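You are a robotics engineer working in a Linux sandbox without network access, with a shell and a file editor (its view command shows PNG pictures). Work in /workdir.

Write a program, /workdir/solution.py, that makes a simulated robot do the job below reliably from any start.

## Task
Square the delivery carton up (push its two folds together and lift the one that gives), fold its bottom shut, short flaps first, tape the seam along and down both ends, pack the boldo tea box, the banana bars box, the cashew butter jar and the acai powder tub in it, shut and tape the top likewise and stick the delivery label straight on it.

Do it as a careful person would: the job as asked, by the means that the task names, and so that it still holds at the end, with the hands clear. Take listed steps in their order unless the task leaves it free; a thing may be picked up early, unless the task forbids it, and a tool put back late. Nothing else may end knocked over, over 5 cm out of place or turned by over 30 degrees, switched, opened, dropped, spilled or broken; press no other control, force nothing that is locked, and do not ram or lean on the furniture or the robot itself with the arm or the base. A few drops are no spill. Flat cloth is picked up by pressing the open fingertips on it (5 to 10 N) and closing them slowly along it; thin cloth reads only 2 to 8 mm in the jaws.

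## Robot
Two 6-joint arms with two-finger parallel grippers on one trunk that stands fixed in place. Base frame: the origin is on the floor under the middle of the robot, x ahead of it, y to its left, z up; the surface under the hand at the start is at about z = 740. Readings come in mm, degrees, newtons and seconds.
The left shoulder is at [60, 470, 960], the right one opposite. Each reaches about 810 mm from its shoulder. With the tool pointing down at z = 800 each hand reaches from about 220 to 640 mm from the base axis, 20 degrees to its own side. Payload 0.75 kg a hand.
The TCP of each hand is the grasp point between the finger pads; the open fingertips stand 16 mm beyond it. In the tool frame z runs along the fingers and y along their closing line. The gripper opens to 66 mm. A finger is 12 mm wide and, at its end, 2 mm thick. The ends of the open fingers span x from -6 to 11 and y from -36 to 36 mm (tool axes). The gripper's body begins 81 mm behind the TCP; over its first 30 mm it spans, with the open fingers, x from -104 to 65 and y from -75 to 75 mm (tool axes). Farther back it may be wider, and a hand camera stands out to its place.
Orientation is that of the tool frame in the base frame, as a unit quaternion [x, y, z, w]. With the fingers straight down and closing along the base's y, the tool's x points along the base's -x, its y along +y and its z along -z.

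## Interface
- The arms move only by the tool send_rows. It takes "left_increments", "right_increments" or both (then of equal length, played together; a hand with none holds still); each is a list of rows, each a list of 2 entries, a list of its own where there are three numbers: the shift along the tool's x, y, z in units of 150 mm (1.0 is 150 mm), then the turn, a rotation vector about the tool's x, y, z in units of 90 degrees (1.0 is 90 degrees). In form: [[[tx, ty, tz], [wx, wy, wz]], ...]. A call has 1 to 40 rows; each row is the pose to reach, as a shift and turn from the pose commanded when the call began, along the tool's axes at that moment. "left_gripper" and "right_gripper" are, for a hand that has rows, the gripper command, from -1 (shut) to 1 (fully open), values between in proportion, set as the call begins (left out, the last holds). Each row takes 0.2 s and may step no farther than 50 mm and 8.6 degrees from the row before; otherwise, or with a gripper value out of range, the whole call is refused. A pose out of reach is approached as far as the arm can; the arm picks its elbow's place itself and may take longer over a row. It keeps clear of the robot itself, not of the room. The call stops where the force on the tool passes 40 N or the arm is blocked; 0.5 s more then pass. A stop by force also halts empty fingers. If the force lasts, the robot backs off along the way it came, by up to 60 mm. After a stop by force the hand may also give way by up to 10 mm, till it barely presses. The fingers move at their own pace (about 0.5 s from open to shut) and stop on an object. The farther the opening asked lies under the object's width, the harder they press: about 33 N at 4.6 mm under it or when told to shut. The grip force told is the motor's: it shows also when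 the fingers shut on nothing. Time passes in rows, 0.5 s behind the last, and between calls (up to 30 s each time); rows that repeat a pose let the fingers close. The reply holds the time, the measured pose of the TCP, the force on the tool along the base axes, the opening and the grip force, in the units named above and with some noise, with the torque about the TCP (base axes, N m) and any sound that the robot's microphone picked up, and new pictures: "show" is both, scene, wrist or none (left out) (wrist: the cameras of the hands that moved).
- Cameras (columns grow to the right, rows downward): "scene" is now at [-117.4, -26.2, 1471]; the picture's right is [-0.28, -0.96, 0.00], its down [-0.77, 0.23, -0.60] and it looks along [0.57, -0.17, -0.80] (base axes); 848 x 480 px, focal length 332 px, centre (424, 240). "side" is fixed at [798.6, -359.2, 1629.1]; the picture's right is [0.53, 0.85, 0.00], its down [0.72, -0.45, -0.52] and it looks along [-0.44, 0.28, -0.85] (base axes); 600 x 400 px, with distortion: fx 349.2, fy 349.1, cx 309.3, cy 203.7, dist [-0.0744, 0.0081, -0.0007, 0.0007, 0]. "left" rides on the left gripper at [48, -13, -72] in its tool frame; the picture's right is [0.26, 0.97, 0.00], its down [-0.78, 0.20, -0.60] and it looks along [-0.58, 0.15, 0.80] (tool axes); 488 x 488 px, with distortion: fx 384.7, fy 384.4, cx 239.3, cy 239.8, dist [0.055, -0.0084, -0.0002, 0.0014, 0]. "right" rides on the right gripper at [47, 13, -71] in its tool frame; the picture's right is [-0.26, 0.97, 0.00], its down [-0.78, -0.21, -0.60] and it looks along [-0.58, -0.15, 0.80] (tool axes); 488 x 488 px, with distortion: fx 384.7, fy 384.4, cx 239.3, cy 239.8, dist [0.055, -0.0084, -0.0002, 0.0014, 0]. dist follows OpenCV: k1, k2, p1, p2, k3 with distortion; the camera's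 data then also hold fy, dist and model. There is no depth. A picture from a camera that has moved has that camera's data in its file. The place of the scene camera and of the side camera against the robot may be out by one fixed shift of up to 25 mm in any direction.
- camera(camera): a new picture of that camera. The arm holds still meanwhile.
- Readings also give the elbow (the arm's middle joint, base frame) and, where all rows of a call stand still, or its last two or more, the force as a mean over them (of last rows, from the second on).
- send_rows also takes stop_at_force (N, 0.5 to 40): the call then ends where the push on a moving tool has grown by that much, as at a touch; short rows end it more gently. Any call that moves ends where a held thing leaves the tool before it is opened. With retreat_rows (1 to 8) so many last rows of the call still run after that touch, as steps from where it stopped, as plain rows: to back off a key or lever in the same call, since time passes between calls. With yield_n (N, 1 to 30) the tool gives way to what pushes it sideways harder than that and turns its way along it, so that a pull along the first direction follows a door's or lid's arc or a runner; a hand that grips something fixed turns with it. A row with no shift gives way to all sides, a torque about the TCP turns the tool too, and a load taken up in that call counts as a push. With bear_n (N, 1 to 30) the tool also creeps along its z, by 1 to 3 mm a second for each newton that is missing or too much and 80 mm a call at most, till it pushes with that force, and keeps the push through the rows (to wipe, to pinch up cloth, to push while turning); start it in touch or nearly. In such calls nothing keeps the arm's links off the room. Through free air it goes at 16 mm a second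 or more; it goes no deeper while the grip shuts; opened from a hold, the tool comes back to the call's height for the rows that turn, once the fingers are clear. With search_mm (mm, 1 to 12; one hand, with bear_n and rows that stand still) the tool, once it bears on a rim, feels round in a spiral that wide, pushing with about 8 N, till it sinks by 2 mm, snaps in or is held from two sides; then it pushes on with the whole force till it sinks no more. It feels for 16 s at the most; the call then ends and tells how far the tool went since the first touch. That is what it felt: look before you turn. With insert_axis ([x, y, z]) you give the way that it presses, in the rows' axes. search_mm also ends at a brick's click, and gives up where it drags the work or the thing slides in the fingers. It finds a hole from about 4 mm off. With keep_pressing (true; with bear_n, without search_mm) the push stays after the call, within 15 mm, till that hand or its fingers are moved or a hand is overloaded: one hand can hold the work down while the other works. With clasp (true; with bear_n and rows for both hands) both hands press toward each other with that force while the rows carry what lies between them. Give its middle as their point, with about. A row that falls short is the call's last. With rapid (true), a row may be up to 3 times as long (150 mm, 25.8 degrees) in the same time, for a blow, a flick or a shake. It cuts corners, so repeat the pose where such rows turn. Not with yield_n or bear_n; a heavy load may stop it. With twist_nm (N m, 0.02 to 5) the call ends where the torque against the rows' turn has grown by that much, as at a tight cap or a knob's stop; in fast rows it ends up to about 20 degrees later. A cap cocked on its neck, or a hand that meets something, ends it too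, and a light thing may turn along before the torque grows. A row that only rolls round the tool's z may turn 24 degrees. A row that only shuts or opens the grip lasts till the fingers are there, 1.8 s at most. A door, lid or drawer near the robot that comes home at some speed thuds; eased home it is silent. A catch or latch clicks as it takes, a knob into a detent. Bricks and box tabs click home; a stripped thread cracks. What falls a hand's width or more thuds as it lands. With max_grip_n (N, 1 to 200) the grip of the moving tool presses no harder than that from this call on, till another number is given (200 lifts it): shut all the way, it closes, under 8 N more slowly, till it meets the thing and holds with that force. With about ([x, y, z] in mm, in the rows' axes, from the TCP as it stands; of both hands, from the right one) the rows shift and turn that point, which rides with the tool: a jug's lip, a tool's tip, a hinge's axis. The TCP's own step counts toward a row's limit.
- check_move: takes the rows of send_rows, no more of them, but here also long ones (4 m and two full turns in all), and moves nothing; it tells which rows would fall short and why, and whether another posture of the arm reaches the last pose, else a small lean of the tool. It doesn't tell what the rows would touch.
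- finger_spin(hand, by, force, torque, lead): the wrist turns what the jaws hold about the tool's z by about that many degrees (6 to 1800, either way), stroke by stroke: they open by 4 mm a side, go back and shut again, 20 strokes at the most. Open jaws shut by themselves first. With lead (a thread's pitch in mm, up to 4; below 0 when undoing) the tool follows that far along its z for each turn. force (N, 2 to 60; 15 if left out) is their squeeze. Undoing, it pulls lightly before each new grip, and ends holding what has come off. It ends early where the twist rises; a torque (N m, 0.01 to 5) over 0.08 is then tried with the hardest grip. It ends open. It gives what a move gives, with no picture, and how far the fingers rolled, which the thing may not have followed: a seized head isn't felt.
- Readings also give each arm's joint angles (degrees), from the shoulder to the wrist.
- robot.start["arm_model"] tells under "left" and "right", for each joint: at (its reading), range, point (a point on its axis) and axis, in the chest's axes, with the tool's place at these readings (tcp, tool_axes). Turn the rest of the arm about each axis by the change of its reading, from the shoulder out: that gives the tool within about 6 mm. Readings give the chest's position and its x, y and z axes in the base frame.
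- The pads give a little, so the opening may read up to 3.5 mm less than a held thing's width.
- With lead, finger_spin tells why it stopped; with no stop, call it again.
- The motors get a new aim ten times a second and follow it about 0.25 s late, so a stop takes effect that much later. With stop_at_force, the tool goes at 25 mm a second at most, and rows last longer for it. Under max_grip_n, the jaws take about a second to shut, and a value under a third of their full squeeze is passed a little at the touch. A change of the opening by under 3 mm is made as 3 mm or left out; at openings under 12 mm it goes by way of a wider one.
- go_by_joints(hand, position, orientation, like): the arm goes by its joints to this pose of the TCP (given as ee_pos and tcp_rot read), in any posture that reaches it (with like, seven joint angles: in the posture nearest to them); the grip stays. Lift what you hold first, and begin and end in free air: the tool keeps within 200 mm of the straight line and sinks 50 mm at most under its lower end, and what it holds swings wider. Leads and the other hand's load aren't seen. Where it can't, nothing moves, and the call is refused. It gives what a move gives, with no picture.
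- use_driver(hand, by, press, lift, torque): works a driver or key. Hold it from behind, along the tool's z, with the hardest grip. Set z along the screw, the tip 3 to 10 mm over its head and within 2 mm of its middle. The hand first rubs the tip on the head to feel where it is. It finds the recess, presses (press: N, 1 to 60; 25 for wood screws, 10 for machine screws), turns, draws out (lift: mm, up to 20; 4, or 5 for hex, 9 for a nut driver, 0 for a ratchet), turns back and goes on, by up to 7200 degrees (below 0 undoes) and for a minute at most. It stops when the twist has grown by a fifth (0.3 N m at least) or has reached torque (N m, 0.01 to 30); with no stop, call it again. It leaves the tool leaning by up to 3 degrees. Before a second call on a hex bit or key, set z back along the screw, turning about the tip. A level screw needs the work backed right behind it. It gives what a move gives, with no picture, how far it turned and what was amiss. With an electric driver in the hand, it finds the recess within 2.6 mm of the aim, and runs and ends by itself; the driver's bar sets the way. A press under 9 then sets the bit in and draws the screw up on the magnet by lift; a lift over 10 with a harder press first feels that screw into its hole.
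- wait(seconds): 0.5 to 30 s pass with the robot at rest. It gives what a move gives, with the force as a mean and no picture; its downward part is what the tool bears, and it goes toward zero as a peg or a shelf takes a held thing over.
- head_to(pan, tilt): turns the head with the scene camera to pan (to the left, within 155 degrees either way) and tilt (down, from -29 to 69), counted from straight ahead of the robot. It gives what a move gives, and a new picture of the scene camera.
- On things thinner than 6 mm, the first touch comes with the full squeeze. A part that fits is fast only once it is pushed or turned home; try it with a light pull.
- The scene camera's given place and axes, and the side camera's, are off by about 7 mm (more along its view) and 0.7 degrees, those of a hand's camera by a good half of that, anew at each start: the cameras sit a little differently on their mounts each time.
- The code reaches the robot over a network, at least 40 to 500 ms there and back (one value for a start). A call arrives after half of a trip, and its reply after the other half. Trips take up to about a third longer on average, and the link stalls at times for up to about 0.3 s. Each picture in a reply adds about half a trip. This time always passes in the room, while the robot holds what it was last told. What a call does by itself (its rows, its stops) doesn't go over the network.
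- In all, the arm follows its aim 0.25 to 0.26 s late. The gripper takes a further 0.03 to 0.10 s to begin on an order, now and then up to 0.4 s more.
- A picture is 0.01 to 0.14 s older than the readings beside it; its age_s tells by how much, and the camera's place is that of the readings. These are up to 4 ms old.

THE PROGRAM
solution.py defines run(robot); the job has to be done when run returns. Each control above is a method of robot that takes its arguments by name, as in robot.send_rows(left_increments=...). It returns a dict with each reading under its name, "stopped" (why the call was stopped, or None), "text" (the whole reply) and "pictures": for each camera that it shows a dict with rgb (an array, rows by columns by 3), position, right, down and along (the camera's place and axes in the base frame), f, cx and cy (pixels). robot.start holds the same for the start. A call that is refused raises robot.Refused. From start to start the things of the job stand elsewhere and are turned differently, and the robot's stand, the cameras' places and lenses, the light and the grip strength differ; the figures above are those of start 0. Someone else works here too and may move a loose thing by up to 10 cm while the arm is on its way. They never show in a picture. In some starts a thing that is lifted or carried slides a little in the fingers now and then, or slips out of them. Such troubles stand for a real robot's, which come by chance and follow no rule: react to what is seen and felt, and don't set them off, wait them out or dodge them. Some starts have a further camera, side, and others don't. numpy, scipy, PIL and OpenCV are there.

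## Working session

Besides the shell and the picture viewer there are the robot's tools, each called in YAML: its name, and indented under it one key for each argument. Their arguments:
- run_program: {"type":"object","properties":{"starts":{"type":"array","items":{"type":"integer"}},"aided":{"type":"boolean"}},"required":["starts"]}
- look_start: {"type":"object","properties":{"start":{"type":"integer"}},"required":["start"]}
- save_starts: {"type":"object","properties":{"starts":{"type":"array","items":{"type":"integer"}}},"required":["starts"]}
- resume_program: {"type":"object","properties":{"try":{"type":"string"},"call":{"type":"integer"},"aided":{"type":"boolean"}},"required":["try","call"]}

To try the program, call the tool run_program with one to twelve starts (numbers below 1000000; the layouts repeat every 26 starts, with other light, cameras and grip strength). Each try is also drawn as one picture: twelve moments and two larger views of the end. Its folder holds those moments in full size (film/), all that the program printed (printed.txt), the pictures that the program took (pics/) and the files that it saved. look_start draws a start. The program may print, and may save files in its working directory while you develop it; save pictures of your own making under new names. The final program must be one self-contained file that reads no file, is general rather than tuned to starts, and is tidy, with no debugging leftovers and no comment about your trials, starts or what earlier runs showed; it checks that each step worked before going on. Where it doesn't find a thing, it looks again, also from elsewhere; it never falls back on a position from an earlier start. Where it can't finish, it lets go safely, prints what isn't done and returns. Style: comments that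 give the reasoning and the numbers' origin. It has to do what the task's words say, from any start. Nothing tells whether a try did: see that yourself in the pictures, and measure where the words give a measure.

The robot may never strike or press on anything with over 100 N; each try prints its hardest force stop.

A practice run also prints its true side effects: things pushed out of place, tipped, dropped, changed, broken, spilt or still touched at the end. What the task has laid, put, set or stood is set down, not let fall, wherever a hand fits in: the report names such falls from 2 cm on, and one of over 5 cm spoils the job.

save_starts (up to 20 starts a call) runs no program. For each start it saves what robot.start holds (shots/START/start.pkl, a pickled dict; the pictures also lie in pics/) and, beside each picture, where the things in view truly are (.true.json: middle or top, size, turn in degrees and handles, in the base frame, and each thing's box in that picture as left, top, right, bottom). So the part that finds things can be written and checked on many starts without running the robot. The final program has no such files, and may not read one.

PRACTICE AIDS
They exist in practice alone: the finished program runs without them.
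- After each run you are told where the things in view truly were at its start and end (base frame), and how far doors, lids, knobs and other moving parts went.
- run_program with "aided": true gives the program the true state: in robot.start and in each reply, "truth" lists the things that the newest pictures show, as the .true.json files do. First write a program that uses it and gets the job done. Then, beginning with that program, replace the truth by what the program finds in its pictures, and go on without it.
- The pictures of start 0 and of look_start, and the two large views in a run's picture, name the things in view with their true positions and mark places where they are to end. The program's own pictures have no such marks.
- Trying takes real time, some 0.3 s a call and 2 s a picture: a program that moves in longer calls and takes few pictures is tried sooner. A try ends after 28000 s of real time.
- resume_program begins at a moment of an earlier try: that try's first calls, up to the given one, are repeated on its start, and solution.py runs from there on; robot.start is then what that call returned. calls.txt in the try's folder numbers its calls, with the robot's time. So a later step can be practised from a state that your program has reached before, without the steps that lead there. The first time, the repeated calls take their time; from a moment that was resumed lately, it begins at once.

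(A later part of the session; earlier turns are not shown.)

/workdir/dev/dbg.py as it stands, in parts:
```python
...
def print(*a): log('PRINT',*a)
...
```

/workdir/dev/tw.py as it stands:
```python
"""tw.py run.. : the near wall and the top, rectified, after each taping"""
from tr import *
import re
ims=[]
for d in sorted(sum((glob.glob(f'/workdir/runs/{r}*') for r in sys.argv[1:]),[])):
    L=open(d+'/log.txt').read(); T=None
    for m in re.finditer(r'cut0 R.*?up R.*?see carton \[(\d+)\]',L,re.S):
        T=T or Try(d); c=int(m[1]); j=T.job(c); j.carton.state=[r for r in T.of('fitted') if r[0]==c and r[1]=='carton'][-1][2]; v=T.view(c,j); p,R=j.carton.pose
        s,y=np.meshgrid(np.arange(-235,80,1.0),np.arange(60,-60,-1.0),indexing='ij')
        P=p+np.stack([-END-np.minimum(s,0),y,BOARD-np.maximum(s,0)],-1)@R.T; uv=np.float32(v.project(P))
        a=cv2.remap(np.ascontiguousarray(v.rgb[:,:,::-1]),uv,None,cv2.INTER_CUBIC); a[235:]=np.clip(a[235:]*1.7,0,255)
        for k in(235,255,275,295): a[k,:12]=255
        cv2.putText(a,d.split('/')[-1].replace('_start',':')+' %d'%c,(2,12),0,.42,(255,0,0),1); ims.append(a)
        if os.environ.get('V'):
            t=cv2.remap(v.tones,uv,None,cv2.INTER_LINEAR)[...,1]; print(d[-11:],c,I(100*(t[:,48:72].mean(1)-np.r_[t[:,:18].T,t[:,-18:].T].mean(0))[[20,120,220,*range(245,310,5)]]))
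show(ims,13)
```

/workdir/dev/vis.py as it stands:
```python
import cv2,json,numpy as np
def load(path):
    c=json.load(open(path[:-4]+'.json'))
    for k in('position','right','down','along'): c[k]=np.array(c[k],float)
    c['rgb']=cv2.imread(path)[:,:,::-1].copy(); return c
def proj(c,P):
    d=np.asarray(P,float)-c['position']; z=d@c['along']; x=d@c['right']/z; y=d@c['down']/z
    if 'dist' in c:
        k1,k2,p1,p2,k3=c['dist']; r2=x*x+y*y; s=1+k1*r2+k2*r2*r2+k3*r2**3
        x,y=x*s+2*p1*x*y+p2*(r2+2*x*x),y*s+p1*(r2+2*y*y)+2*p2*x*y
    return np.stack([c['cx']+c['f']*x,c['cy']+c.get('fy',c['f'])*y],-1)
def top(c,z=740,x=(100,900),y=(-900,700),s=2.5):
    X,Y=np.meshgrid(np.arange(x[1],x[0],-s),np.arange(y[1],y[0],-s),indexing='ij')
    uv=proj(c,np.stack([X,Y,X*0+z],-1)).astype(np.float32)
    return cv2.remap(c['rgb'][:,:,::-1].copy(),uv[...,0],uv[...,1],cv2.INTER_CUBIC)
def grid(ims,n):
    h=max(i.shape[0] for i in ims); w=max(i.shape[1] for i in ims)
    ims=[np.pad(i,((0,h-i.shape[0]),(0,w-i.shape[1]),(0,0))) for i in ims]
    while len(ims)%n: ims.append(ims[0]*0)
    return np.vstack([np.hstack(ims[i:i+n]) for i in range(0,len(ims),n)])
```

run_program:
  starts: [28,31,37,40,42,43,44,47,48,49,50,51]
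  aided: true

```text
start 28: the program ran to its end; ended at 1223 s after 671 calls; force stops 0; side effects: none; picture: runs/090_start28/film.png
truly, at the start (base frame, mm): delivery carton middle [515.0, -51.0, 742.0], turned -74.0 degrees; boldo tea box middle [318.0, 165.0, 770.0], turned -28.0 degrees; delivery carton inside top [473.0, -63.0, 818.0], turned -74.0 degrees; banana bars box middle [440.0, 120.0, 761.0], turned 83.0 degrees; cashew butter jar middle [306.0, 310.0, 773.0], turned 152.0 degrees; acai powder tub middle [414.0, 368.0, 777.0], turned 67.0 degrees; delivery label middle [561.0, 186.0, 815.0], turned -52.0 degrees; delivery carton left bottom flap middle [424.0, -41.0, 748.0], turned to 0.0 degrees (shut 90.0, open 0.0); delivery carton front bottom flap middle [430.0, -76.0, 742.0], turned to 0.0 degrees (shut 90.0, open 0.0); delivery carton back bottom flap middle [472.0, -220.0, 751.0], turned to 0.0 degrees (shut 90.0, open 0.0); delivery carton left wall middle [506.0, -17.0, 748.0], turned to 2.0 degrees (shut 90.0, open 0.0); delivery carton right bottom flap middle [485.0, -252.0, 744.0], turned to -0.0 degrees (shut 90.0, open 0.0); delivery carton back wall middle [557.0, -195.0, 751.0], turned to 178.0 degrees (shut 90.0, open 0.0); label feeder middle [582.0, 203.0, 777.0], turned -52.0 degrees; delivery carton right wall middle [567.0, -229.0, 744.0], turned to 2.0 degrees (shut 90.0, open 0.0); delivery carton left top flap middle [587.0, 6.0, 748.0], turned to 0.0 degrees (shut 90.0, open 0.0)
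truly, at the end (base frame, mm): boldo tea box middle [383.0, -104.0, 777.0], turned 58.0 degrees; delivery carton inside top [438.0, -145.0, 748.0], turned -28.0 degrees; banana bars box middle [495.0, -159.0, 768.0], turned 63.0 degrees; cashew butter jar middle [422.0, -183.0, 776.0], turned 90.0 degrees; acai powder tub middle [453.0, -112.0, 781.0], turned 63.0 degrees; delivery label middle [450.0, -112.0, 845.0], turned -116.0 degrees
truly, parts that move: delivery carton left bottom flap turns from 90 (shut) to 0 (open) degrees: 0 at the start, 0 to 105.7 on the way, 89.7 at the end; delivery carton front bottom flap turns from 90 (shut) to 0 (open) degrees: 0 at the start, -0.1 to 90.4 on the way, 90 at the end; delivery carton back bottom flap turns from 90 (shut) to 0 (open) degrees: 0 at the start, -2.3 to 90.3 on the way, 90 at the end; delivery carton left wall turns from 90 (shut) to 0 (open) degrees: 2 at the start, 2 to 135 on the way, 87.5 at the end; delivery carton right bottom flap turns from 90 (shut) to 0 (open) degrees: -0 at the start, -0 to 101.9 on the way, 89.7 at the end; delivery carton back wall turns from 90 (shut) to 0 (open) degrees: 178 at the start, 45 to 178 on the way, 92.5 at the end; delivery carton right wall turns from 90 (shut) to 0 (open) degrees: 2 at the start, 2 to 135 on the way, 87.5 at the end; delivery carton left top flap turns from 90 (shut) to 0 (open) degrees: 0 at the start, -0.3 to 95.3 on the way, 90 at the end

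start 31: the program ran to its end; ended at 1178 s after 660 calls; force stops 0; side effects: none; picture: runs/090_start31/film.png
truly, at the start (base frame, mm): delivery carton middle [419.0, -202.0, 742.0], turned -69.0 degrees; boldo tea box middle [361.0, 120.0, 770.0], turned -33.0 degrees; delivery carton inside top [377.0, -218.0, 818.0], turned -69.0 degrees; banana bars box middle [484.0, 0.0, 761.0], turned 174.0 degrees; cashew butter jar middle [399.0, 293.0, 773.0], turned 91.0 degrees; acai powder tub middle [469.0, 193.0, 777.0], turned 145.0 degrees; delivery label middle [596.0, 134.0, 815.0], turned -77.0 degrees; delivery carton left wall middle [407.0, -170.0, 748.0], turned to 2.0 degrees (shut 90.0, open 0.0); delivery carton left bottom flap middle [327.0, -200.0, 748.0], turned to 0.0 degrees (shut 90.0, open 0.0); delivery carton front bottom flap middle [336.0, -234.0, 742.0], turned to 0.0 degrees (shut 90.0, open 0.0); delivery carton back wall middle [473.0, -342.0, 751.0], turned to 178.0 degrees (shut 90.0, open 0.0); delivery carton back bottom flap middle [390.0, -374.0, 751.0], turned to 0.0 degrees (shut 90.0, open 0.0); delivery carton left top flap middle [486.0, -139.0, 748.0], turned to 0.0 degrees (shut 90.0, open 0.0); delivery carton front top flap middle [502.0, -171.0, 742.0], turned to 0.0 degrees (shut 90.0, open 0.0); delivery carton back top flap middle [556.0, -311.0, 751.0], turned to 0.0 degrees (shut 90.0, open 0.0); delivery carton right wall middle [485.0, -375.0, 744.0], turned to 2.0 degrees (shut 90.0, open 0.0)
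truly, at the end (base frame, mm): boldo tea box middle [380.0, -102.0, 777.0], turned 60.0 degrees; delivery carton inside top [433.0, -141.0, 748.0], turned -28.0 degrees; banana bars box middle [489.0, -157.0, 768.0], turned 63.0 degrees; cashew butter jar middle [420.0, -176.0, 776.0], turned -143.0 degrees; acai powder tub middle [452.0, -111.0, 781.0], turned 175.0 degrees; delivery label middle [444.0, -108.0, 845.0], turned -117.0 degrees
truly, parts that move: delivery carton left wall turns from 90 (shut) to 0 (open) degrees: 2 at the start, 2 to 135 on the way, 87.5 at the end; delivery carton left bottom flap turns from 90 (shut) to 0 (open) degrees: 0 at the start, 0 to 104.3 on the way, 89.7 at the end; delivery carton front bottom flap turns from 90 (shut) to 0 (open) degrees: 0 at the start, -0.4 to 90.3 on the way, 90 at the end; delivery carton back wall turns from 90 (shut) to 0 (open) degrees: 178 at the start, 45 to 178 on the way, 92.5 at the end; delivery carton back bottom flap turns from 90 (shut) to 0 (open) degrees: 0 at the start, -2.7 to 90.3 on the way, 90 at the end; delivery carton left top flap turns from 90 (shut) to 0 (open) degrees: 0 at the start, -0.1 to 94 on the way, 90 at the end; delivery carton front top flap turns from 90 (shut) to 0 (open) degrees: 0 at the start, -2.8 to 90.4 on the way, 90.3 at the end; delivery carton back top flap turns from 90 (shut) to 0 (open) degrees: 0 at the start, -0.8 to 90.3 on the way, 90.2 at the end

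start 37: the program ran to its end; ended at 1362 s after 669 calls; force stops 0; side effects: none; picture: runs/090_start37/film.png
truly, at the start (base frame, mm): delivery carton middle [496.0, -88.0, 742.0], turned -84.0 degrees; boldo tea box middle [343.0, 76.0, 770.0], turned -102.0 degrees; delivery carton inside top [451.0, -92.0, 818.0], turned -84.0 degrees; banana bars box middle [532.0, 126.0, 761.0], turned 76.0 degrees; cashew butter jar middle [335.0, 319.0, 773.0], turned 2.0 degrees; acai powder tub middle [355.0, 201.0, 777.0], turned -172.0 degrees; delivery label middle [619.0, 234.0, 815.0], turned -79.0 degrees; delivery carton left bottom flap middle [408.0, -61.0, 748.0], turned to 0.0 degrees (shut 90.0, open 0.0); delivery carton front bottom flap middle [407.0, -96.0, 742.0], turned to 0.0 degrees (shut 90.0, open 0.0); delivery carton left wall middle [492.0, -53.0, 748.0], turned to 2.0 degrees (shut 90.0, open 0.0); delivery carton back bottom flap middle [422.0, -246.0, 751.0], turned to 0.0 degrees (shut 90.0, open 0.0); delivery carton back wall middle [511.0, -237.0, 751.0], turned to 178.0 degrees (shut 90.0, open 0.0); delivery carton left top flap middle [577.0, -44.0, 748.0], turned to 0.0 degrees (shut 90.0, open 0.0); delivery carton front top flap middle [584.0, -79.0, 742.0], turned to 0.0 degrees (shut 90.0, open 0.0); delivery carton back top flap middle [599.0, -228.0, 751.0], turned to 0.0 degrees (shut 90.0, open 0.0)
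truly, at the end (base frame, mm): boldo tea box middle [376.0, -96.0, 777.0], turned -120.0 degrees; delivery carton inside top [440.0, -141.0, 748.0], turned -27.0 degrees; banana bars box middle [503.0, -161.0, 768.0], turned 60.0 degrees; cashew butter jar middle [425.0, -176.0, 776.0], turned -86.0 degrees; acai powder tub middle [452.0, -117.0, 770.0], turned 154.0 degrees; delivery label middle [451.0, -111.0, 845.0], turned -115.0 degrees
truly, parts that move: delivery carton left bottom flap turns from 90 (shut) to 0 (open) degrees: 0 at the start, 0 to 105.2 on the way, 89.7 at the end; delivery carton front bottom flap turns from 90 (shut) to 0 (open) degrees: 0 at the start, -1.5 to 90.3 on the way, 90 at the end; delivery carton left wall turns from 90 (shut) to 0 (open) degrees: 2 at the start, 2 to 135 on the way, 87.5 at the end; delivery carton back bottom flap turns from 90 (shut) to 0 (open) degrees: 0 at the start, -2.4 to 90.3 on the way, 90 at the end; delivery carton back wall turns from 90 (shut) to 0 (open) degrees: 178 at the start, 45 to 178 on the way, 92.5 at the end; delivery carton left top flap turns from 90 (shut) to 0 (open) degrees: 0 at the start, -0.3 to 94.7 on the way, 90 at the end; delivery carton front top flap turns from 90 (shut) to 0 (open) degrees: 0 at the start, -6 to 90.3 on the way, 90.3 at the end; delivery carton back top flap turns from 90 (shut) to 0 (open) degrees: 0 at the start, -1.3 to 90.3 on the way, 90.2 at the end

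start 40: the program ran to its end; ended at 1418 s after 728 calls; force stops 0; side effects: none; picture: runs/090_start40/film.png
truly, at the start (base frame, mm): delivery carton middle [494.0, -122.0, 742.0], turned -87.0 degrees; boldo tea box middle [350.0, 119.0, 770.0], turned -76.0 degrees; delivery carton inside top [449.0, -124.0, 818.0], turned -87.0 degrees; banana bars box middle [516.0, 120.0, 761.0], turned -158.0 degrees; cashew butter jar middle [456.0, 366.0, 773.0], turned -75.0 degrees; acai powder tub middle [441.0, 256.0, 777.0], turned 126.0 degrees; delivery label middle [661.0, 174.0, 815.0], turned -67.0 degrees; delivery carton left bottom flap middle [407.0, -91.0, 748.0], turned to 0.0 degrees (shut 90.0, open 0.0); delivery carton front bottom flap middle [405.0, -126.0, 742.0], turned to 0.0 degrees (shut 90.0, open 0.0); delivery carton back bottom flap middle [412.0, -276.0, 751.0], turned to 0.0 degrees (shut 90.0, open 0.0); delivery carton left wall middle [492.0, -87.0, 748.0], turned to 2.0 degrees (shut 90.0, open 0.0); delivery carton back wall middle [501.0, -272.0, 751.0], turned to 178.0 degrees (shut 90.0, open 0.0); delivery carton left top flap middle [577.0, -83.0, 748.0], turned to 0.0 degrees (shut 90.0, open 0.0); delivery carton front top flap middle [582.0, -117.0, 742.0], turned to 0.0 degrees (shut 90.0, open 0.0); delivery carton back top flap middle [590.0, -267.0, 751.0], turned to 0.0 degrees (shut 90.0, open 0.0); label feeder middle [685.0, 184.0, 777.0], turned -67.0 degrees
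truly, at the end (base frame, mm): delivery carton middle [511.0, -76.0, 792.0], turned -31.0 degrees; boldo tea box middle [413.0, -87.0, 777.0], turned -125.0 degrees; delivery carton inside top [471.0, -141.0, 748.0], turned -31.0 degrees; banana bars box middle [532.0, -156.0, 768.0], turned 65.0 degrees; cashew butter jar middle [455.0, -172.0, 771.0], turned -32.0 degrees; acai powder tub middle [486.0, -106.0, 781.0], turned 139.0 degrees; delivery label middle [486.0, -114.0, 845.0], turned -121.0 degrees
truly, parts that move: delivery carton left bottom flap turns from 90 (shut) to 0 (open) degrees: 0 at the start, 0 to 103.7 on the way, 89.7 at the end; delivery carton front bottom flap turns from 90 (shut) to 0 (open) degrees: 0 at the start, 0 to 90.3 on the way, 90 at the end; delivery carton back bottom flap turns from 90 (shut) to 0 (open) degrees: 0 at the start, -2.8 to 90.3 on the way, 90 at the end; delivery carton left wall turns from 90 (shut) to 0 (open) degrees: 2 at the start, 2 to 135 on the way, 87.5 at the end; delivery carton back wall turns from 90 (shut) to 0 (open) degrees: 178 at the start, 45 to 178 on the way, 92.5 at the end; delivery carton left top flap turns from 90 (shut) to 0 (open) degrees: 0 at the start, -0.2 to 100.9 on the way, 90 at the end; delivery carton front top flap turns from 90 (shut) to 0 (open) degrees: 0 at the start, -3.4 to 90.3 on the way, 90.3 at the end; delivery carton back top flap turns from 90 (shut) to 0 (open) degrees: 0 at the start, -1.4 to 90.3 on the way, 90.2 at the end

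start 42: the program ran to its end; ended at 1413 s after 648 calls; force stops 0; side effects: none; picture: runs/090_start42/film.png
truly, at the start (base frame, mm): delivery carton middle [345.0, -89.0, 742.0], turned -84.0 degrees; boldo tea box middle [285.0, 174.0, 770.0], turned -11.0 degrees; delivery carton inside top [301.0, -93.0, 818.0], turned -84.0 degrees; banana bars box middle [430.0, 107.0, 761.0], turned -7.0 degrees; cashew butter jar middle [329.0, 310.0, 773.0], turned 128.0 degrees; acai powder tub middle [506.0, 275.0, 777.0], turned 121.0 degrees; delivery label middle [587.0, 128.0, 815.0], turned -74.0 degrees; delivery carton left wall middle [342.0, -54.0, 748.0], turned to 2.0 degrees (shut 90.0, open 0.0); delivery carton left bottom flap middle [257.0, -63.0, 748.0], turned to 0.0 degrees (shut 90.0, open 0.0); delivery carton front bottom flap middle [257.0, -98.0, 742.0], turned to 0.0 degrees (shut 90.0, open 0.0); delivery carton left top flap middle [426.0, -44.0, 748.0], turned to 0.0 degrees (shut 90.0, open 0.0); delivery carton front top flap middle [434.0, -79.0, 742.0], turned to 0.0 degrees (shut 90.0, open 0.0); delivery carton back wall middle [362.0, -238.0, 751.0], turned to 178.0 degrees (shut 90.0, open 0.0); delivery carton back bottom flap middle [274.0, -247.0, 751.0], turned to 0.0 degrees (shut 90.0, open 0.0); delivery carton back top flap middle [450.0, -228.0, 751.0], turned to 0.0 degrees (shut 90.0, open 0.0); delivery carton right wall middle [366.0, -273.0, 744.0], turned to 2.0 degrees (shut 90.0, open 0.0)
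truly, at the end (base frame, mm): boldo tea box middle [374.0, -90.0, 777.0], turned -116.0 degrees; delivery carton inside top [440.0, -142.0, 748.0], turned -28.0 degrees; banana bars box middle [499.0, -155.0, 768.0], turned 64.0 degrees; cashew butter jar middle [420.0, -176.0, 776.0], turned -88.0 degrees; acai powder tub middle [448.0, -112.0, 770.0], turned 151.0 degrees; delivery label middle [447.0, -115.0, 845.0], turned -117.0 degrees; green tape gun middle [457.0, -533.0, 769.0], turned 27.0 degrees
truly, parts that move: delivery carton left wall turns from 90 (shut) to 0 (open) degrees: 2 at the start, 2 to 135 on the way, 87.5 at the end; delivery carton left bottom flap turns from 90 (shut) to 0 (open) degrees: 0 at the start, 0 to 102.2 on the way, 89.7 at the end; delivery carton front bottom flap turns from 90 (shut) to 0 (open) degrees: 0 at the start, 0 to 90.3 on the way, 90 at the end; delivery carton left top flap turns from 90 (shut) to 0 (open) degrees: 0 at the start, -0.3 to 97 on the way, 90 at the end; delivery carton front top flap turns from 90 (shut) to 0 (open) degrees: 0 at the start, -3.8 to 90.3 on the way, 90.3 at the end; delivery carton back wall turns from 90 (shut) to 0 (open) degrees: 178 at the start, 45 to 178 on the way, 92.5 at the end; delivery carton back bottom flap turns from 90 (shut) to 0 (open) degrees: 0 at the start, -3.1 to 90.3 on the way, 90 at the end; delivery carton back top flap turns from 90 (shut) to 0 (open) degrees: 0 at the start, -0.6 to 90.3 on the way, 90.2 at the end

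start 43: the program ran to its end; ended at 1407 s after 709 calls; force stops 0; side effects: none; picture: runs/090_start43/film.png
truly, at the start (base frame, mm): delivery carton middle [378.0, -207.0, 742.0], turned -83.0 degrees; boldo tea box middle [369.0, 84.0, 770.0], turned -19.0 degrees; delivery carton inside top [334.0, -212.0, 818.0], turned -83.0 degrees; banana bars box middle [445.0, -34.0, 761.0], turned -22.0 degrees; cashew butter jar middle [339.0, -15.0, 773.0], turned 173.0 degrees; acai powder tub middle [428.0, 263.0, 777.0], turned -57.0 degrees; delivery label middle [526.0, 80.0, 815.0], turned -77.0 degrees; label feeder middle [551.0, 86.0, 777.0], turned -77.0 degrees; delivery carton left wall middle [374.0, -172.0, 748.0], turned to 2.0 degrees (shut 90.0, open 0.0); delivery carton left top flap middle [459.0, -162.0, 748.0], turned to 0.0 degrees (shut 90.0, open 0.0); delivery carton left bottom flap middle [290.0, -182.0, 748.0], turned to 0.0 degrees (shut 90.0, open 0.0); delivery carton front bottom flap middle [290.0, -217.0, 742.0], turned to 0.0 degrees (shut 90.0, open 0.0); delivery carton front top flap middle [467.0, -197.0, 742.0], turned to 0.0 degrees (shut 90.0, open 0.0); delivery carton back bottom flap middle [307.0, -366.0, 751.0], turned to 0.0 degrees (shut 90.0, open 0.0); delivery carton back wall middle [395.0, -356.0, 751.0], turned to 178.0 degrees (shut 90.0, open 0.0); delivery carton right bottom flap middle [315.0, -400.0, 744.0], turned to -0.0 degrees (shut 90.0, open 0.0)
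truly, at the end (base frame, mm): boldo tea box middle [374.0, -104.0, 777.0], turned -124.0 degrees; delivery carton inside top [431.0, -152.0, 748.0], turned -30.0 degrees; banana bars box middle [493.0, -173.0, 768.0], turned -118.0 degrees; cashew butter jar middle [418.0, -178.0, 771.0], turned -31.0 degrees; acai powder tub middle [445.0, -120.0, 781.0], turned -97.0 degrees; delivery label middle [443.0, -120.0, 845.0], turned -119.0 degrees; green tape gun middle [391.0, -561.0, 769.0], turned 8.0 degrees
truly, parts that move: delivery carton left wall turns from 90 (shut) to 0 (open) degrees: 2 at the start, 2 to 135 on the way, 87.5 at the end; delivery carton left top flap turns from 90 (shut) to 0 (open) degrees: 0 at the start, 0 to 91.8 on the way, 89.9 at the end; delivery carton left bottom flap turns from 90 (shut) to 0 (open) degrees: 0 at the start, 0 to 107.7 on the way, 89.7 at the end; delivery carton front bottom flap turns from 90 (shut) to 0 (open) degrees: 0 at the start, 0 to 90.4 on the way, 89.9 at the end; delivery carton front top flap turns from 90 (shut) to 0 (open) degrees: 0 at the start, -5.3 to 90.3 on the way, 90.3 at the end; delivery carton back bottom flap turns from 90 (shut) to 0 (open) degrees: 0 at the start, -2.7 to 90.3 on the way, 90 at the end; delivery carton back wall turns from 90 (shut) to 0 (open) degrees: 178 at the start, 45 to 178 on the way, 92.5 at the end; delivery carton right bottom flap turns from 90 (shut) to 0 (open) degrees: -0 at the start, -1.5 to 100.7 on the way, 89.7 at the end

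start 44: the program ran to its end; ended at 1300 s after 668 calls; force stops 0; side effects: none; picture: runs/090_start44/film.png
truly, at the start (base frame, mm): delivery carton middle [434.0, -187.0, 742.0], turned -78.0 degrees; boldo tea box middle [309.0, 8.0, 770.0], turned 107.0 degrees; delivery carton inside top [391.0, -196.0, 818.0], turned -78.0 degrees; banana bars box middle [493.0, -25.0, 761.0], turned 170.0 degrees; cashew butter jar middle [333.0, 112.0, 773.0], turned -97.0 degrees; acai powder tub middle [461.0, 181.0, 777.0], turned 134.0 degrees; delivery label middle [565.0, 89.0, 815.0], turned -101.0 degrees; delivery carton left bottom flap middle [344.0, -169.0, 748.0], turned to 0.0 degrees (shut 90.0, open 0.0); delivery carton front bottom flap middle [347.0, -205.0, 742.0], turned to 0.0 degrees (shut 90.0, open 0.0); delivery carton left wall middle [427.0, -152.0, 748.0], turned to 2.0 degrees (shut 90.0, open 0.0); delivery carton back bottom flap middle [378.0, -351.0, 751.0], turned to 0.0 degrees (shut 90.0, open 0.0); delivery carton left top flap middle [510.0, -135.0, 748.0], turned to 0.0 degrees (shut 90.0, open 0.0); delivery carton back wall middle [465.0, -333.0, 751.0], turned to 178.0 degrees (shut 90.0, open 0.0); delivery carton front top flap middle [521.0, -168.0, 742.0], turned to 0.0 degrees (shut 90.0, open 0.0); delivery carton right bottom flap middle [389.0, -385.0, 744.0], turned to -0.0 degrees (shut 90.0, open 0.0); delivery carton back top flap middle [552.0, -315.0, 751.0], turned to 0.0 degrees (shut 90.0, open 0.0)
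truly, at the end (base frame, mm): boldo tea box middle [370.0, -96.0, 777.0], turned -118.0 degrees; delivery carton inside top [426.0, -139.0, 748.0], turned -27.0 degrees; banana bars box middle [482.0, -154.0, 768.0], turned 64.0 degrees; cashew butter jar middle [408.0, -172.0, 776.0], turned 120.0 degrees; acai powder tub middle [442.0, -104.0, 781.0], turned 69.0 degrees; delivery label middle [440.0, -111.0, 845.0], turned -116.0 degrees; green tape gun middle [378.0, -586.0, 769.0], turned 6.0 degrees
truly, parts that move: delivery carton left bottom flap turns from 90 (shut) to 0 (open) degrees: 0 at the start, 0 to 107 on the way, 89.7 at the end; delivery carton front bottom flap turns from 90 (shut) to 0 (open) degrees: 0 at the start, -0.8 to 90.3 on the way, 90 at the end; delivery carton left wall turns from 90 (shut) to 0 (open) degrees: 2 at the start, 2 to 135 on the way, 87.5 at the end; delivery carton back bottom flap turns from 90 (shut) to 0 (open) degrees: 0 at the start, -3 to 90.3 on the way, 90 at the end; delivery carton left top flap turns from 90 (shut) to 0 (open) degrees: 0 at the start, -0.3 to 94.7 on the way, 90 at the end; delivery carton back wall turns from 90 (shut) to 0 (open) degrees: 178 at the start, 45 to 178 on the way, 92.5 at the end; delivery carton front top flap turns from 90 (shut) to 0 (open) degrees: 0 at the start, -4.5 to 90.3 on the way, 90.3 at the end; delivery carton right bottom flap turns from 90 (shut) to 0 (open) degrees: -0 at the start, -0 to 101.9 on the way, 89.7 at the end

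start 47: the program ran to its end; ended at 1253 s after 682 calls; force stops 0; side effects: none; picture: runs/090_start47/film.png
truly, at the start (base frame, mm): delivery carton middle [490.0, -228.0, 742.0], turned -86.0 degrees; boldo tea box middle [300.0, 91.0, 770.0], turned -95.0 degrees; delivery carton inside top [446.0, -231.0, 818.0], turned -86.0 degrees; banana bars box middle [335.0, 218.0, 761.0], turned -117.0 degrees; cashew butter jar middle [383.0, -14.0, 773.0], turned -6.0 degrees; acai powder tub middle [526.0, -21.0, 777.0], turned -39.0 degrees; delivery label middle [566.0, 154.0, 815.0], turned -97.0 degrees; delivery carton front bottom flap middle [401.0, -235.0, 742.0], turned to 0.0 degrees (shut 90.0, open 0.0); delivery carton left bottom flap middle [403.0, -200.0, 748.0], turned to 0.0 degrees (shut 90.0, open 0.0); delivery carton back bottom flap middle [413.0, -384.0, 751.0], turned to 0.0 degrees (shut 90.0, open 0.0); label feeder middle [592.0, 151.0, 777.0], turned -97.0 degrees; delivery carton left wall middle [487.0, -193.0, 748.0], turned to 2.0 degrees (shut 90.0, open 0.0); delivery carton back wall middle [502.0, -377.0, 751.0], turned to 178.0 degrees (shut 90.0, open 0.0); delivery carton left top flap middle [572.0, -186.0, 748.0], turned to 0.0 degrees (shut 90.0, open 0.0); delivery carton front top flap middle [579.0, -221.0, 742.0], turned to 0.0 degrees (shut 90.0, open 0.0); delivery carton back top flap middle [590.0, -370.0, 751.0], turned to 0.0 degrees (shut 90.0, open 0.0)
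truly, at the end (base frame, mm): boldo tea box middle [373.0, -98.0, 772.0], turned -118.0 degrees; delivery carton inside top [435.0, -146.0, 748.0], turned -30.0 degrees; banana bars box middle [494.0, -165.0, 768.0], turned -119.0 degrees; cashew butter jar middle [413.0, -175.0, 776.0], turned -157.0 degrees; acai powder tub middle [447.0, -117.0, 770.0], turned -30.0 degrees; delivery label middle [447.0, -113.0, 845.0], turned -119.0 degrees
truly, parts that move: delivery carton front bottom flap turns from 90 (shut) to 0 (open) degrees: 0 at the start, 0 to 90.4 on the way, 90 at the end; delivery carton left bottom flap turns from 90 (shut) to 0 (open) degrees: 0 at the start, 0 to 105.4 on the way, 89.7 at the end; delivery carton back bottom flap turns from 90 (shut) to 0 (open) degrees: 0 at the start, -3.7 to 90.3 on the way, 90 at the end; delivery carton left wall turns from 90 (shut) to 0 (open) degrees: 2 at the start, 2 to 135 on the way, 88.3 at the end; delivery carton back wall turns from 90 (shut) to 0 (open) degrees: 178 at the start, 45 to 178 on the way, 91.7 at the end; delivery carton left top flap turns from 90 (shut) to 0 (open) degrees: 0 at the start, 0 to 95 on the way, 89.9 at the end; delivery carton front top flap turns from 90 (shut) to 0 (open) degrees: 0 at the start, -4.8 to 90.3 on the way, 90.3 at the end; delivery carton back top flap turns from 90 (shut) to 0 (open) degrees: 0 at the start, -1.3 to 90.3 on the way, 90.2 at the end

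start 48: the program ran to its end; ended at 1539 s after 716 calls; force stops 0; side effects: none; picture: runs/090_start48/film.png
truly, at the start (base frame, mm): delivery carton middle [422.0, -290.0, 742.0], turned -124.0 degrees; boldo tea box middle [383.0, -60.0, 770.0], turned -135.0 degrees; delivery carton inside top [385.0, -265.0, 818.0], turned -124.0 degrees; banana bars box middle [508.0, -99.0, 761.0], turned 24.0 degrees; cashew butter jar middle [387.0, 73.0, 773.0], turned -99.0 degrees; acai powder tub middle [447.0, 142.0, 777.0], turned -83.0 degrees; delivery label middle [544.0, 31.0, 815.0], turned -110.0 degrees; delivery carton left wall middle [441.0, -261.0, 748.0], turned to 2.0 degrees (shut 90.0, open 0.0); delivery carton left bottom flap middle [371.0, -214.0, 748.0], turned to 0.0 degrees (shut 90.0, open 0.0); delivery carton front bottom flap middle [348.0, -241.0, 742.0], turned to 0.0 degrees (shut 90.0, open 0.0); delivery carton back wall middle [338.0, -415.0, 751.0], turned to 178.0 degrees (shut 90.0, open 0.0); delivery carton left top flap middle [512.0, -309.0, 748.0], turned to 0.0 degrees (shut 90.0, open 0.0); delivery carton back bottom flap middle [264.0, -365.0, 751.0], turned to 0.0 degrees (shut 90.0, open 0.0); delivery carton front top flap middle [495.0, -340.0, 742.0], turned to 0.0 degrees (shut 90.0, open 0.0); label feeder middle [569.0, 22.0, 777.0], turned -110.0 degrees; delivery carton back top flap middle [412.0, -464.0, 751.0], turned to 0.0 degrees (shut 90.0, open 0.0)
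truly, at the end (base frame, mm): boldo tea box middle [386.0, -102.0, 777.0], turned -123.0 degrees; delivery carton inside top [438.0, -148.0, 748.0], turned -30.0 degrees; banana bars box middle [495.0, -163.0, 768.0], turned 61.0 degrees; cashew butter jar middle [417.0, -183.0, 776.0], turned 91.0 degrees; acai powder tub middle [454.0, -112.0, 781.0], turned 14.0 degrees; delivery label middle [452.0, -117.0, 845.0], turned -119.0 degrees
truly, parts that move: delivery carton left wall turns from 90 (shut) to 0 (open) degrees: 2 at the start, 2 to 135 on the way, 88.5 at the end; delivery carton left bottom flap turns from 90 (shut) to 0 (open) degrees: 0 at the start, 0 to 102.3 on the way, 89.7 at the end; delivery carton front bottom flap turns from 90 (shut) to 0 (open) degrees: 0 at the start, 0 to 90.3 on the way, 90 at the end; delivery carton back wall turns from 90 (shut) to 0 (open) degrees: 178 at the start, 45 to 178 on the way, 91.5 at the end; delivery carton left top flap turns from 90 (shut) to 0 (open) degrees: 0 at the start, -0.2 to 94.2 on the way, 90 at the end; delivery carton back bottom flap turns from 90 (shut) to 0 (open) degrees: 0 at the start, -3 to 90.3 on the way, 90 at the end; delivery carton front top flap turns from 90 (shut) to 0 (open) degrees: 0 at the start, -3.2 to 90.3 on the way, 90.3 at the end; delivery carton back top flap turns from 90 (shut) to 0 (open) degrees: 0 at the start, -1.9 to 90.3 on the way, 90.2 at the end

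start 49: the program ran to its end; ended at 1231 s after 657 calls; force stops 0; side effects: none; picture: runs/090_start49/film.png
truly, at the start (base frame, mm): boldo tea box middle [334.0, -63.0, 770.0], turned 97.0 degrees; delivery carton inside top [315.0, -274.0, 818.0], turned -83.0 degrees; banana bars box middle [443.0, -10.0, 761.0], turned 107.0 degrees; cashew butter jar middle [393.0, 149.0, 773.0], turned 70.0 degrees; acai powder tub middle [527.0, 112.0, 777.0], turned -76.0 degrees; delivery label middle [646.0, 67.0, 815.0], turned -128.0 degrees; delivery carton back wall middle [378.0, -417.0, 751.0], turned to 178.0 degrees (shut 90.0, open 0.0); delivery carton left wall middle [355.0, -233.0, 748.0], turned to 2.0 degrees (shut 90.0, open 0.0); delivery carton back top flap middle [466.0, -406.0, 751.0], turned to 0.0 degrees (shut 90.0, open 0.0); delivery carton front top flap middle [447.0, -257.0, 742.0], turned to 0.0 degrees (shut 90.0, open 0.0); delivery carton left top flap middle [439.0, -223.0, 748.0], turned to 0.0 degrees (shut 90.0, open 0.0); delivery carton back bottom flap middle [289.0, -428.0, 751.0], turned to 0.0 degrees (shut 90.0, open 0.0); delivery carton front bottom flap middle [271.0, -279.0, 742.0], turned to 0.0 degrees (shut 90.0, open 0.0); delivery carton left bottom flap middle [271.0, -244.0, 748.0], turned to 0.0 degrees (shut 90.0, open 0.0)
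truly, at the end (base frame, mm): boldo tea box middle [372.0, -91.0, 777.0], turned 61.0 degrees; delivery carton inside top [438.0, -141.0, 748.0], turned -27.0 degrees; banana bars box middle [500.0, -153.0, 768.0], turned 64.0 degrees; cashew butter jar middle [416.0, -176.0, 776.0], turned -10.0 degrees; acai powder tub middle [449.0, -111.0, 770.0], turned 152.0 degrees; delivery label middle [446.0, -107.0, 845.0], turned -115.0 degrees
truly, parts that move: delivery carton back wall turns from 90 (shut) to 0 (open) degrees: 178 at the start, 45 to 178 on the way, 91.1 at the end; delivery carton left wall turns from 90 (shut) to 0 (open) degrees: 2 at the start, 2 to 135 on the way, 88.9 at the end; delivery carton back top flap turns from 90 (shut) to 0 (open) degrees: 0 at the start, -0.9 to 90.3 on the way, 90.2 at the end; delivery carton front top flap turns from 90 (shut) to 0 (open) degrees: 0 at the start, -4.9 to 90.3 on the way, 90.3 at the end; delivery carton left top flap turns from 90 (shut) to 0 (open) degrees: 0 at the start, -1.1 to 96 on the way, 90 at the end; delivery carton back bottom flap turns from 90 (shut) to 0 (open) degrees: 0 at the start, -2.7 to 90.3 on the way, 90 at the end; delivery carton front bottom flap turns from 90 (shut) to 0 (open) degrees: 0 at the start, 0 to 90.3 on the way, 90 at the end; delivery carton left bottom flap turns from 90 (shut) to 0 (open) degrees: 0 at the start, 0 to 102.1 on the way, 89.7 at the end

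start 50: the program ran to its end; ended at 1339 s after 646 calls; force stops 0; side effects: none; picture: runs/090_start50/film.png
truly, at the start (base frame, mm): delivery carton middle [500.0, -167.0, 742.0], turned -73.0 degrees; boldo tea box middle [330.0, 75.0, 770.0], turned -78.0 degrees; delivery carton inside top [457.0, -180.0, 818.0], turned -73.0 degrees; banana bars box middle [471.0, 68.0, 761.0], turned 70.0 degrees; cashew butter jar middle [319.0, 217.0, 773.0], turned -141.0 degrees; acai powder tub middle [472.0, 245.0, 777.0], turned 63.0 degrees; delivery label middle [614.0, 172.0, 815.0], turned -79.0 degrees; delivery carton left bottom flap middle [409.0, -158.0, 748.0], turned to 0.0 degrees (shut 90.0, open 0.0); delivery carton front bottom flap middle [415.0, -193.0, 742.0], turned to 0.0 degrees (shut 90.0, open 0.0); delivery carton left wall middle [490.0, -133.0, 748.0], turned to 2.0 degrees (shut 90.0, open 0.0); delivery carton back bottom flap middle [460.0, -336.0, 751.0], turned to 0.0 degrees (shut 90.0, open 0.0); delivery carton left top flap middle [571.0, -108.0, 748.0], turned to 0.0 degrees (shut 90.0, open 0.0); delivery carton back wall middle [544.0, -310.0, 751.0], turned to 178.0 degrees (shut 90.0, open 0.0); delivery carton front top flap middle [585.0, -140.0, 742.0], turned to 0.0 degrees (shut 90.0, open 0.0)
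truly, at the end (base frame, mm): boldo tea box middle [371.0, -105.0, 777.0], turned -120.0 degrees; delivery carton inside top [434.0, -153.0, 748.0], turned -27.0 degrees; banana bars box middle [497.0, -167.0, 768.0], turned 67.0 degrees; cashew butter jar middle [420.0, -179.0, 771.0], turned 150.0 degrees; acai powder tub middle [447.0, -121.0, 781.0], turned 72.0 degrees; delivery label middle [445.0, -122.0, 845.0], turned -116.0 degrees
truly, parts that move: delivery carton left bottom flap turns from 90 (shut) to 0 (open) degrees: 0 at the start, 0 to 103.9 on the way, 89.7 at the end; delivery carton front bottom flap turns from 90 (shut) to 0 (open) degrees: 0 at the start, 0 to 90.3 on the way, 90 at the end; delivery carton left wall turns from 90 (shut) to 0 (open) degrees: 2 at the start, 2 to 135 on the way, 87.9 at the end; delivery carton back bottom flap turns from 90 (shut) to 0 (open) degrees: 0 at the start, -3.7 to 90.3 on the way, 90 at the end; delivery carton left top flap turns from 90 (shut) to 0 (open) degrees: 0 at the start, 0 to 98.4 on the way, 90 at the end; delivery carton back wall turns from 90 (shut) to 0 (open) degrees: 178 at the start, 45 to 178 on the way, 92.1 at the end; delivery carton front top flap turns from 90 (shut) to 0 (open) degrees: 0 at the start, -3.7 to 90.3 on the way, 90.3 at the end; delivery carton back top flap turns from 90 (shut) to 0 (open) degrees: 0 at the start, -0.8 to 90.3 on the way, 90.2 at the end

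start 51: the program ran to its end; ended at 1238 s after 678 calls; force stops 0; side effects: none; picture: runs/090_start51/film.png
truly, at the start (base frame, mm): delivery carton middle [489.0, -153.0, 742.0], turned -84.0 degrees; boldo tea box middle [334.0, 48.0, 770.0], turned -92.0 degrees; delivery carton inside top [445.0, -158.0, 818.0], turned -84.0 degrees; banana bars box middle [496.0, 71.0, 761.0], turned 30.0 degrees; cashew butter jar middle [376.0, 285.0, 773.0], turned 108.0 degrees; acai powder tub middle [542.0, 207.0, 777.0], turned 168.0 degrees; delivery label middle [670.0, 129.0, 815.0], turned -73.0 degrees; delivery carton left bottom flap middle [401.0, -127.0, 748.0], turned to 0.0 degrees (shut 90.0, open 0.0); delivery carton front bottom flap middle [401.0, -162.0, 742.0], turned to 0.0 degrees (shut 90.0, open 0.0); delivery carton left wall middle [486.0, -119.0, 748.0], turned to 2.0 degrees (shut 90.0, open 0.0); delivery carton back bottom flap middle [416.0, -311.0, 751.0], turned to 0.0 degrees (shut 90.0, open 0.0); delivery carton back wall middle [504.0, -303.0, 751.0], turned to 178.0 degrees (shut 90.0, open 0.0); delivery carton left top flap middle [570.0, -110.0, 748.0], turned to 0.0 degrees (shut 90.0, open 0.0); delivery carton front top flap middle [578.0, -145.0, 742.0], turned to 0.0 degrees (shut 90.0, open 0.0); delivery carton back top flap middle [593.0, -294.0, 751.0], turned to 0.0 degrees (shut 90.0, open 0.0); label feeder middle [695.0, 137.0, 777.0], turned -73.0 degrees
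truly, at the end (base frame, mm): delivery carton middle [462.0, -73.0, 792.0], turned -28.0 degrees; boldo tea box middle [365.0, -96.0, 777.0], turned -123.0 degrees; delivery carton inside top [427.0, -141.0, 748.0], turned -28.0 degrees; banana bars box middle [488.0, -161.0, 768.0], turned -110.0 degrees; cashew butter jar middle [416.0, -168.0, 771.0], turned -28.0 degrees; acai powder tub middle [441.0, -106.0, 781.0], turned -124.0 degrees; delivery label middle [435.0, -116.0, 845.0], turned -117.0 degrees
truly, parts that move: delivery carton left bottom flap turns from 90 (shut) to 0 (open) degrees: 0 at the start, 0 to 105 on the way, 89.7 at the end; delivery carton front bottom flap turns from 90 (shut) to 0 (open) degrees: 0 at the start, 0 to 90.3 on the way, 90 at the end; delivery carton left wall turns from 90 (shut) to 0 (open) degrees: 2 at the start, 2 to 135 on the way, 87.7 at the end; delivery carton back bottom flap turns from 90 (shut) to 0 (open) degrees: 0 at the start, -2.9 to 90.3 on the way, 90 at the end; delivery carton back wall turns from 90 (shut) to 0 (open) degrees: 178 at the start, 45 to 178 on the way, 92.3 at the end; delivery carton left top flap turns from 90 (shut) to 0 (open) degrees: 0 at the start, -0.7 to 93.6 on the way, 90 at the end; delivery carton front top flap turns from 90 (shut) to 0 (open) degrees: 0 at the start, -2.8 to 90.3 on the way, 90.3 at the end; delivery carton back top flap turns from 90 (shut) to 0 (open) degrees: 0 at the start, -1.1 to 90.3 on the way, 90.2 at the end
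```

```bash
cd /workdir; rm -rf /tmp/src090; cp -r src /tmp/src090; cp -r src src090; W=130 N=12 ./sm 090; cd dev; python3 tw.py 090
```

```text
--- 090_start28: 0 1 1 2 3 4 5 6 7 8 8 9 10 11 12  END #667 t1219 real 2595
1 #63   the banana bars box has been moved < confirm < reach < take < shift < aside < <genexpr> < make_room < drag < square:2068
8 #414   the cashew butter jar has been moved < confirm < reach < take < shift < bring < pack:2435
--- 090_start31: 0 1 2 3 4 5 6 7 8 9 10 11 12  END #656 t1175 real 2430
--- 090_start37: 0 1 2 3 4 5 6 7 8 8 9 10 11 12  END #665 t1356 real 2794
8 #401   a move was stopped: stopped in row 1 (left hand): the held thing left the tool; the commanded pose is now the measured on
--- 090_start40: 0 1 2 3 4 5 6 7 7 8 8 9 10 11 12  END #724 t1413 real 2859
7 #383   a move was stopped: stopped in row 4 (right hand): the held thing left the tool; the commanded pose is now the measured o
8 #480   the cashew butter jar has not reached the carton's floor < pack:2446
--- 090_start42: 0 1 2 3 4 5 6 7 8 9 9 10 11 12  END #644 t1407 real 2842
9 #420   the acai powder tub does not show < confirm < reach < take < shift < bring < pack:2435
--- 090_start43: 0 1 1 1 2 3 4 5 6 6 6 7 8 9 10 11 12  END #705 t1403 real 2866
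1 #79   the boldo tea box does not show < confirm < reach < take < shift < aside < <genexpr> < make_room < drag < square:2068
1 #113   the banana bars box does not show < confirm < reach < take < shift < aside < <genexpr> < make_room < drag < square:2068
6 #357   the boldo tea box does not show < confirm < reach < take < shift < bring < pack:2435
6 #380   the boldo tea box has been moved < confirm < reach < take < pack:2438
--- 090_start44: 0 1 2 3 4 5 6 7 8 9 9 9 10 11 12  END #664 t1296 real 2657
9 #442   the acai powder tub does not show < confirm < reach < take < shift < bring < pack:2435
9 #461   the fingers missed the acai powder tub < take < shift < bring < pack:2435
--- 090_start47: 0 1 2 3 4 5 6 7 8 9 10 11 12  END #678 t1248 real 2600
--- 090_start48: 0 1 1 1 1 2 3 4 5 6 7 8 9 10 11 12  END #712 t1532 real 3060
1 #120   a move was stopped: stopped in row 1 (right hand): the held thing left the tool; the commanded pose is now the measured o
1 #120   the banana bars box does not show < confirm < reach < take < shift < aside < <genexpr> < make_room < drag < square:2068
1 #120   out of reach: right [ 537. -172.  825.] from [ 35.  33. 103.  91.  -8. -83.] < tracks < move < do < do < reach < take < s
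--- 090_start49: 0 1 2 3 4 5 6 7 8 9 10 11 12  END #653 t1227 real 2550
--- 090_start50: 0 1 2 3 4 5 6 7 8 9 10 11 12  END #642 t1333 real 2795
--- 090_start51: 0 1 2 3 4 5 6 6 7 7 7 8 9 9 10 11 12  END #674 t1235 real 2626
6 #308   the boldo tea box does not show < confirm < reach < take < shift < bring < pack:2435
7 #380   the banana bars box has been moved < confirm < reach < take < pack:2438
7 #380   the banana bars box does not show < confirm < reach < take < pack:2438
9 #465   the acai powder tub has been moved < confirm < reach < take < shift < bring < pack:2435
```

View /workdir/v/a.png

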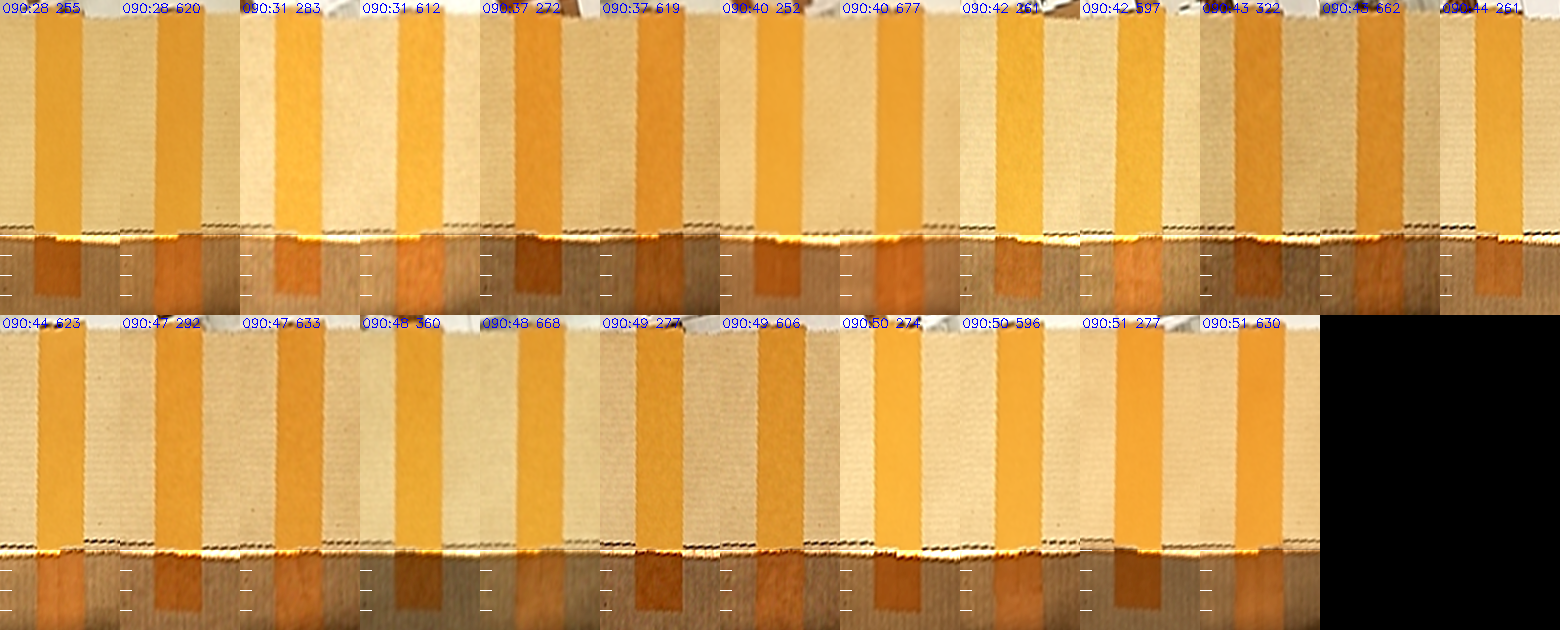

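```bash
cd /workdir && W=170 ./lg 40 "== 8 pack" 60 | grep -v "see \|chose" | tail -32; ls runs/090_start40 runs/090_start40/film; cd dev; python3 - <<'E'
import glob,cv2,numpy as np
from vis import grid
F=sorted(glob.glob('/workdir/runs/090_start40/film/*')); print([(f[-20:],cv2.imread(f).shape) for f in F if f.endswith('png')][-3:])
E
```

```text
  #473 t953 over R m[-1,0,1] F[-9,-14,-6] o53 
  #476 t956 near R m[-2,0,1] F[1,1,1] o53 
  ! 478 send_rows ['the right wrist leant on something, up to 18 N'] None
  #478 t960 down R m[3,9,16] F[-1,-1,10] o53 
  ! 479 send_rows ['the right wrist leant on something, up to 18 N'] None
  #479 t961 up R m[0,2,4] F[1,1,-8] o53 
  #480 t963 away R m[0,0,4] F[1,3,-7] o53 
  EXC Trouble: the cashew butter jar has not reached the carton's floor < pack:2446 < go:2660
  RECOVER
  #485 t973 down R m[3,2,4] F[0,1,1] o53 
  #487 t976 up R m[3,1,9] F[1,1,-6] o66 
== 8 pack the cashew butter jar #489 t980 real 1839
  #494 t996 over R m[1,-1,0] F[-2,-17,-3] o66 
  #495 t997 down R m[1,2,-2] F[1,8,4] o66 
  #497 t1001 up R m[0,3,1] F[-1,-1,-8] o53 
  #502 t1009 over R m[0,0,1] F[6,8,1] o53 
  #503 t1010 near R m[-2,4,5] F[1,2,2] o53 
  #505 t1014 down R m[4,-4,4] F[-1,-1,9] o53 
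  #507 t1017 up R m[2,-2,3] F[0,1,-6] o64 
  #508 t1018 away R m[2,-2,4] F[1,1,-5] o64 
== 9 pack the acai powder tub #509 t1018 real 1902
  #515 t1032 over L m[-1,0,1] F[3,-4,-6] o66 
  #518 t1035 down L m[-2,2,-1] F[-4,3,4] o66 
  #520 t1039 up L m[-2,5,-2] F[0,1,-7] o48 
  #524 t1048 down L m[-2,-1,0] F[-9,10,5] o48 
  #526 t1050 up L m[-1,-1,1] F[7,-7,-7] o66 
  #533 t1063 over R m[-2,0,0] F[-15,12,-2] o64 
  #536 t1066 down R m[2,0,3] F[-2,1,4] o64 
  #538 t1070 up R m[2,1,5] F[-1,1,-8] o49 
  #544 t1078 over R m[-3,-1,-4] F[-8,-8,-3] o48 
  #547 t1082 near R m[-1,-1,3] F[1,1,5] o48 
  #549 t1086 down R m[-1,2,2] F[1,0,4] o48 
runs/090_start40:
calls.txt
ck0.pkl
ck1.pkl
ck10.pkl
ck11.pkl
ck12.pkl
ck2.pkl
ck3.pkl
ck4.pkl
ck5.pkl
ck6.pkl
ck7.pkl
ck8.pkl
ck9.pkl
end.pkl
film
film.png
log.txt
pics
printed.txt
solution.py
trace.pkl

runs/090_start40/film:
00_0s.png
01_287s.png
02_571s.png
03_855s.png
04_981s.png
05_1090s.png
06_1178s.png
07_1219s.png
08_1286s.png
09_1345s.png
10_1413s.png
11_1418s.png
[('40/film/09_1345s.png', (400, 640, 3)), ('40/film/10_1413s.png', (400, 640, 3)), ('40/film/11_1418s.png', (400, 640, 3))]
```

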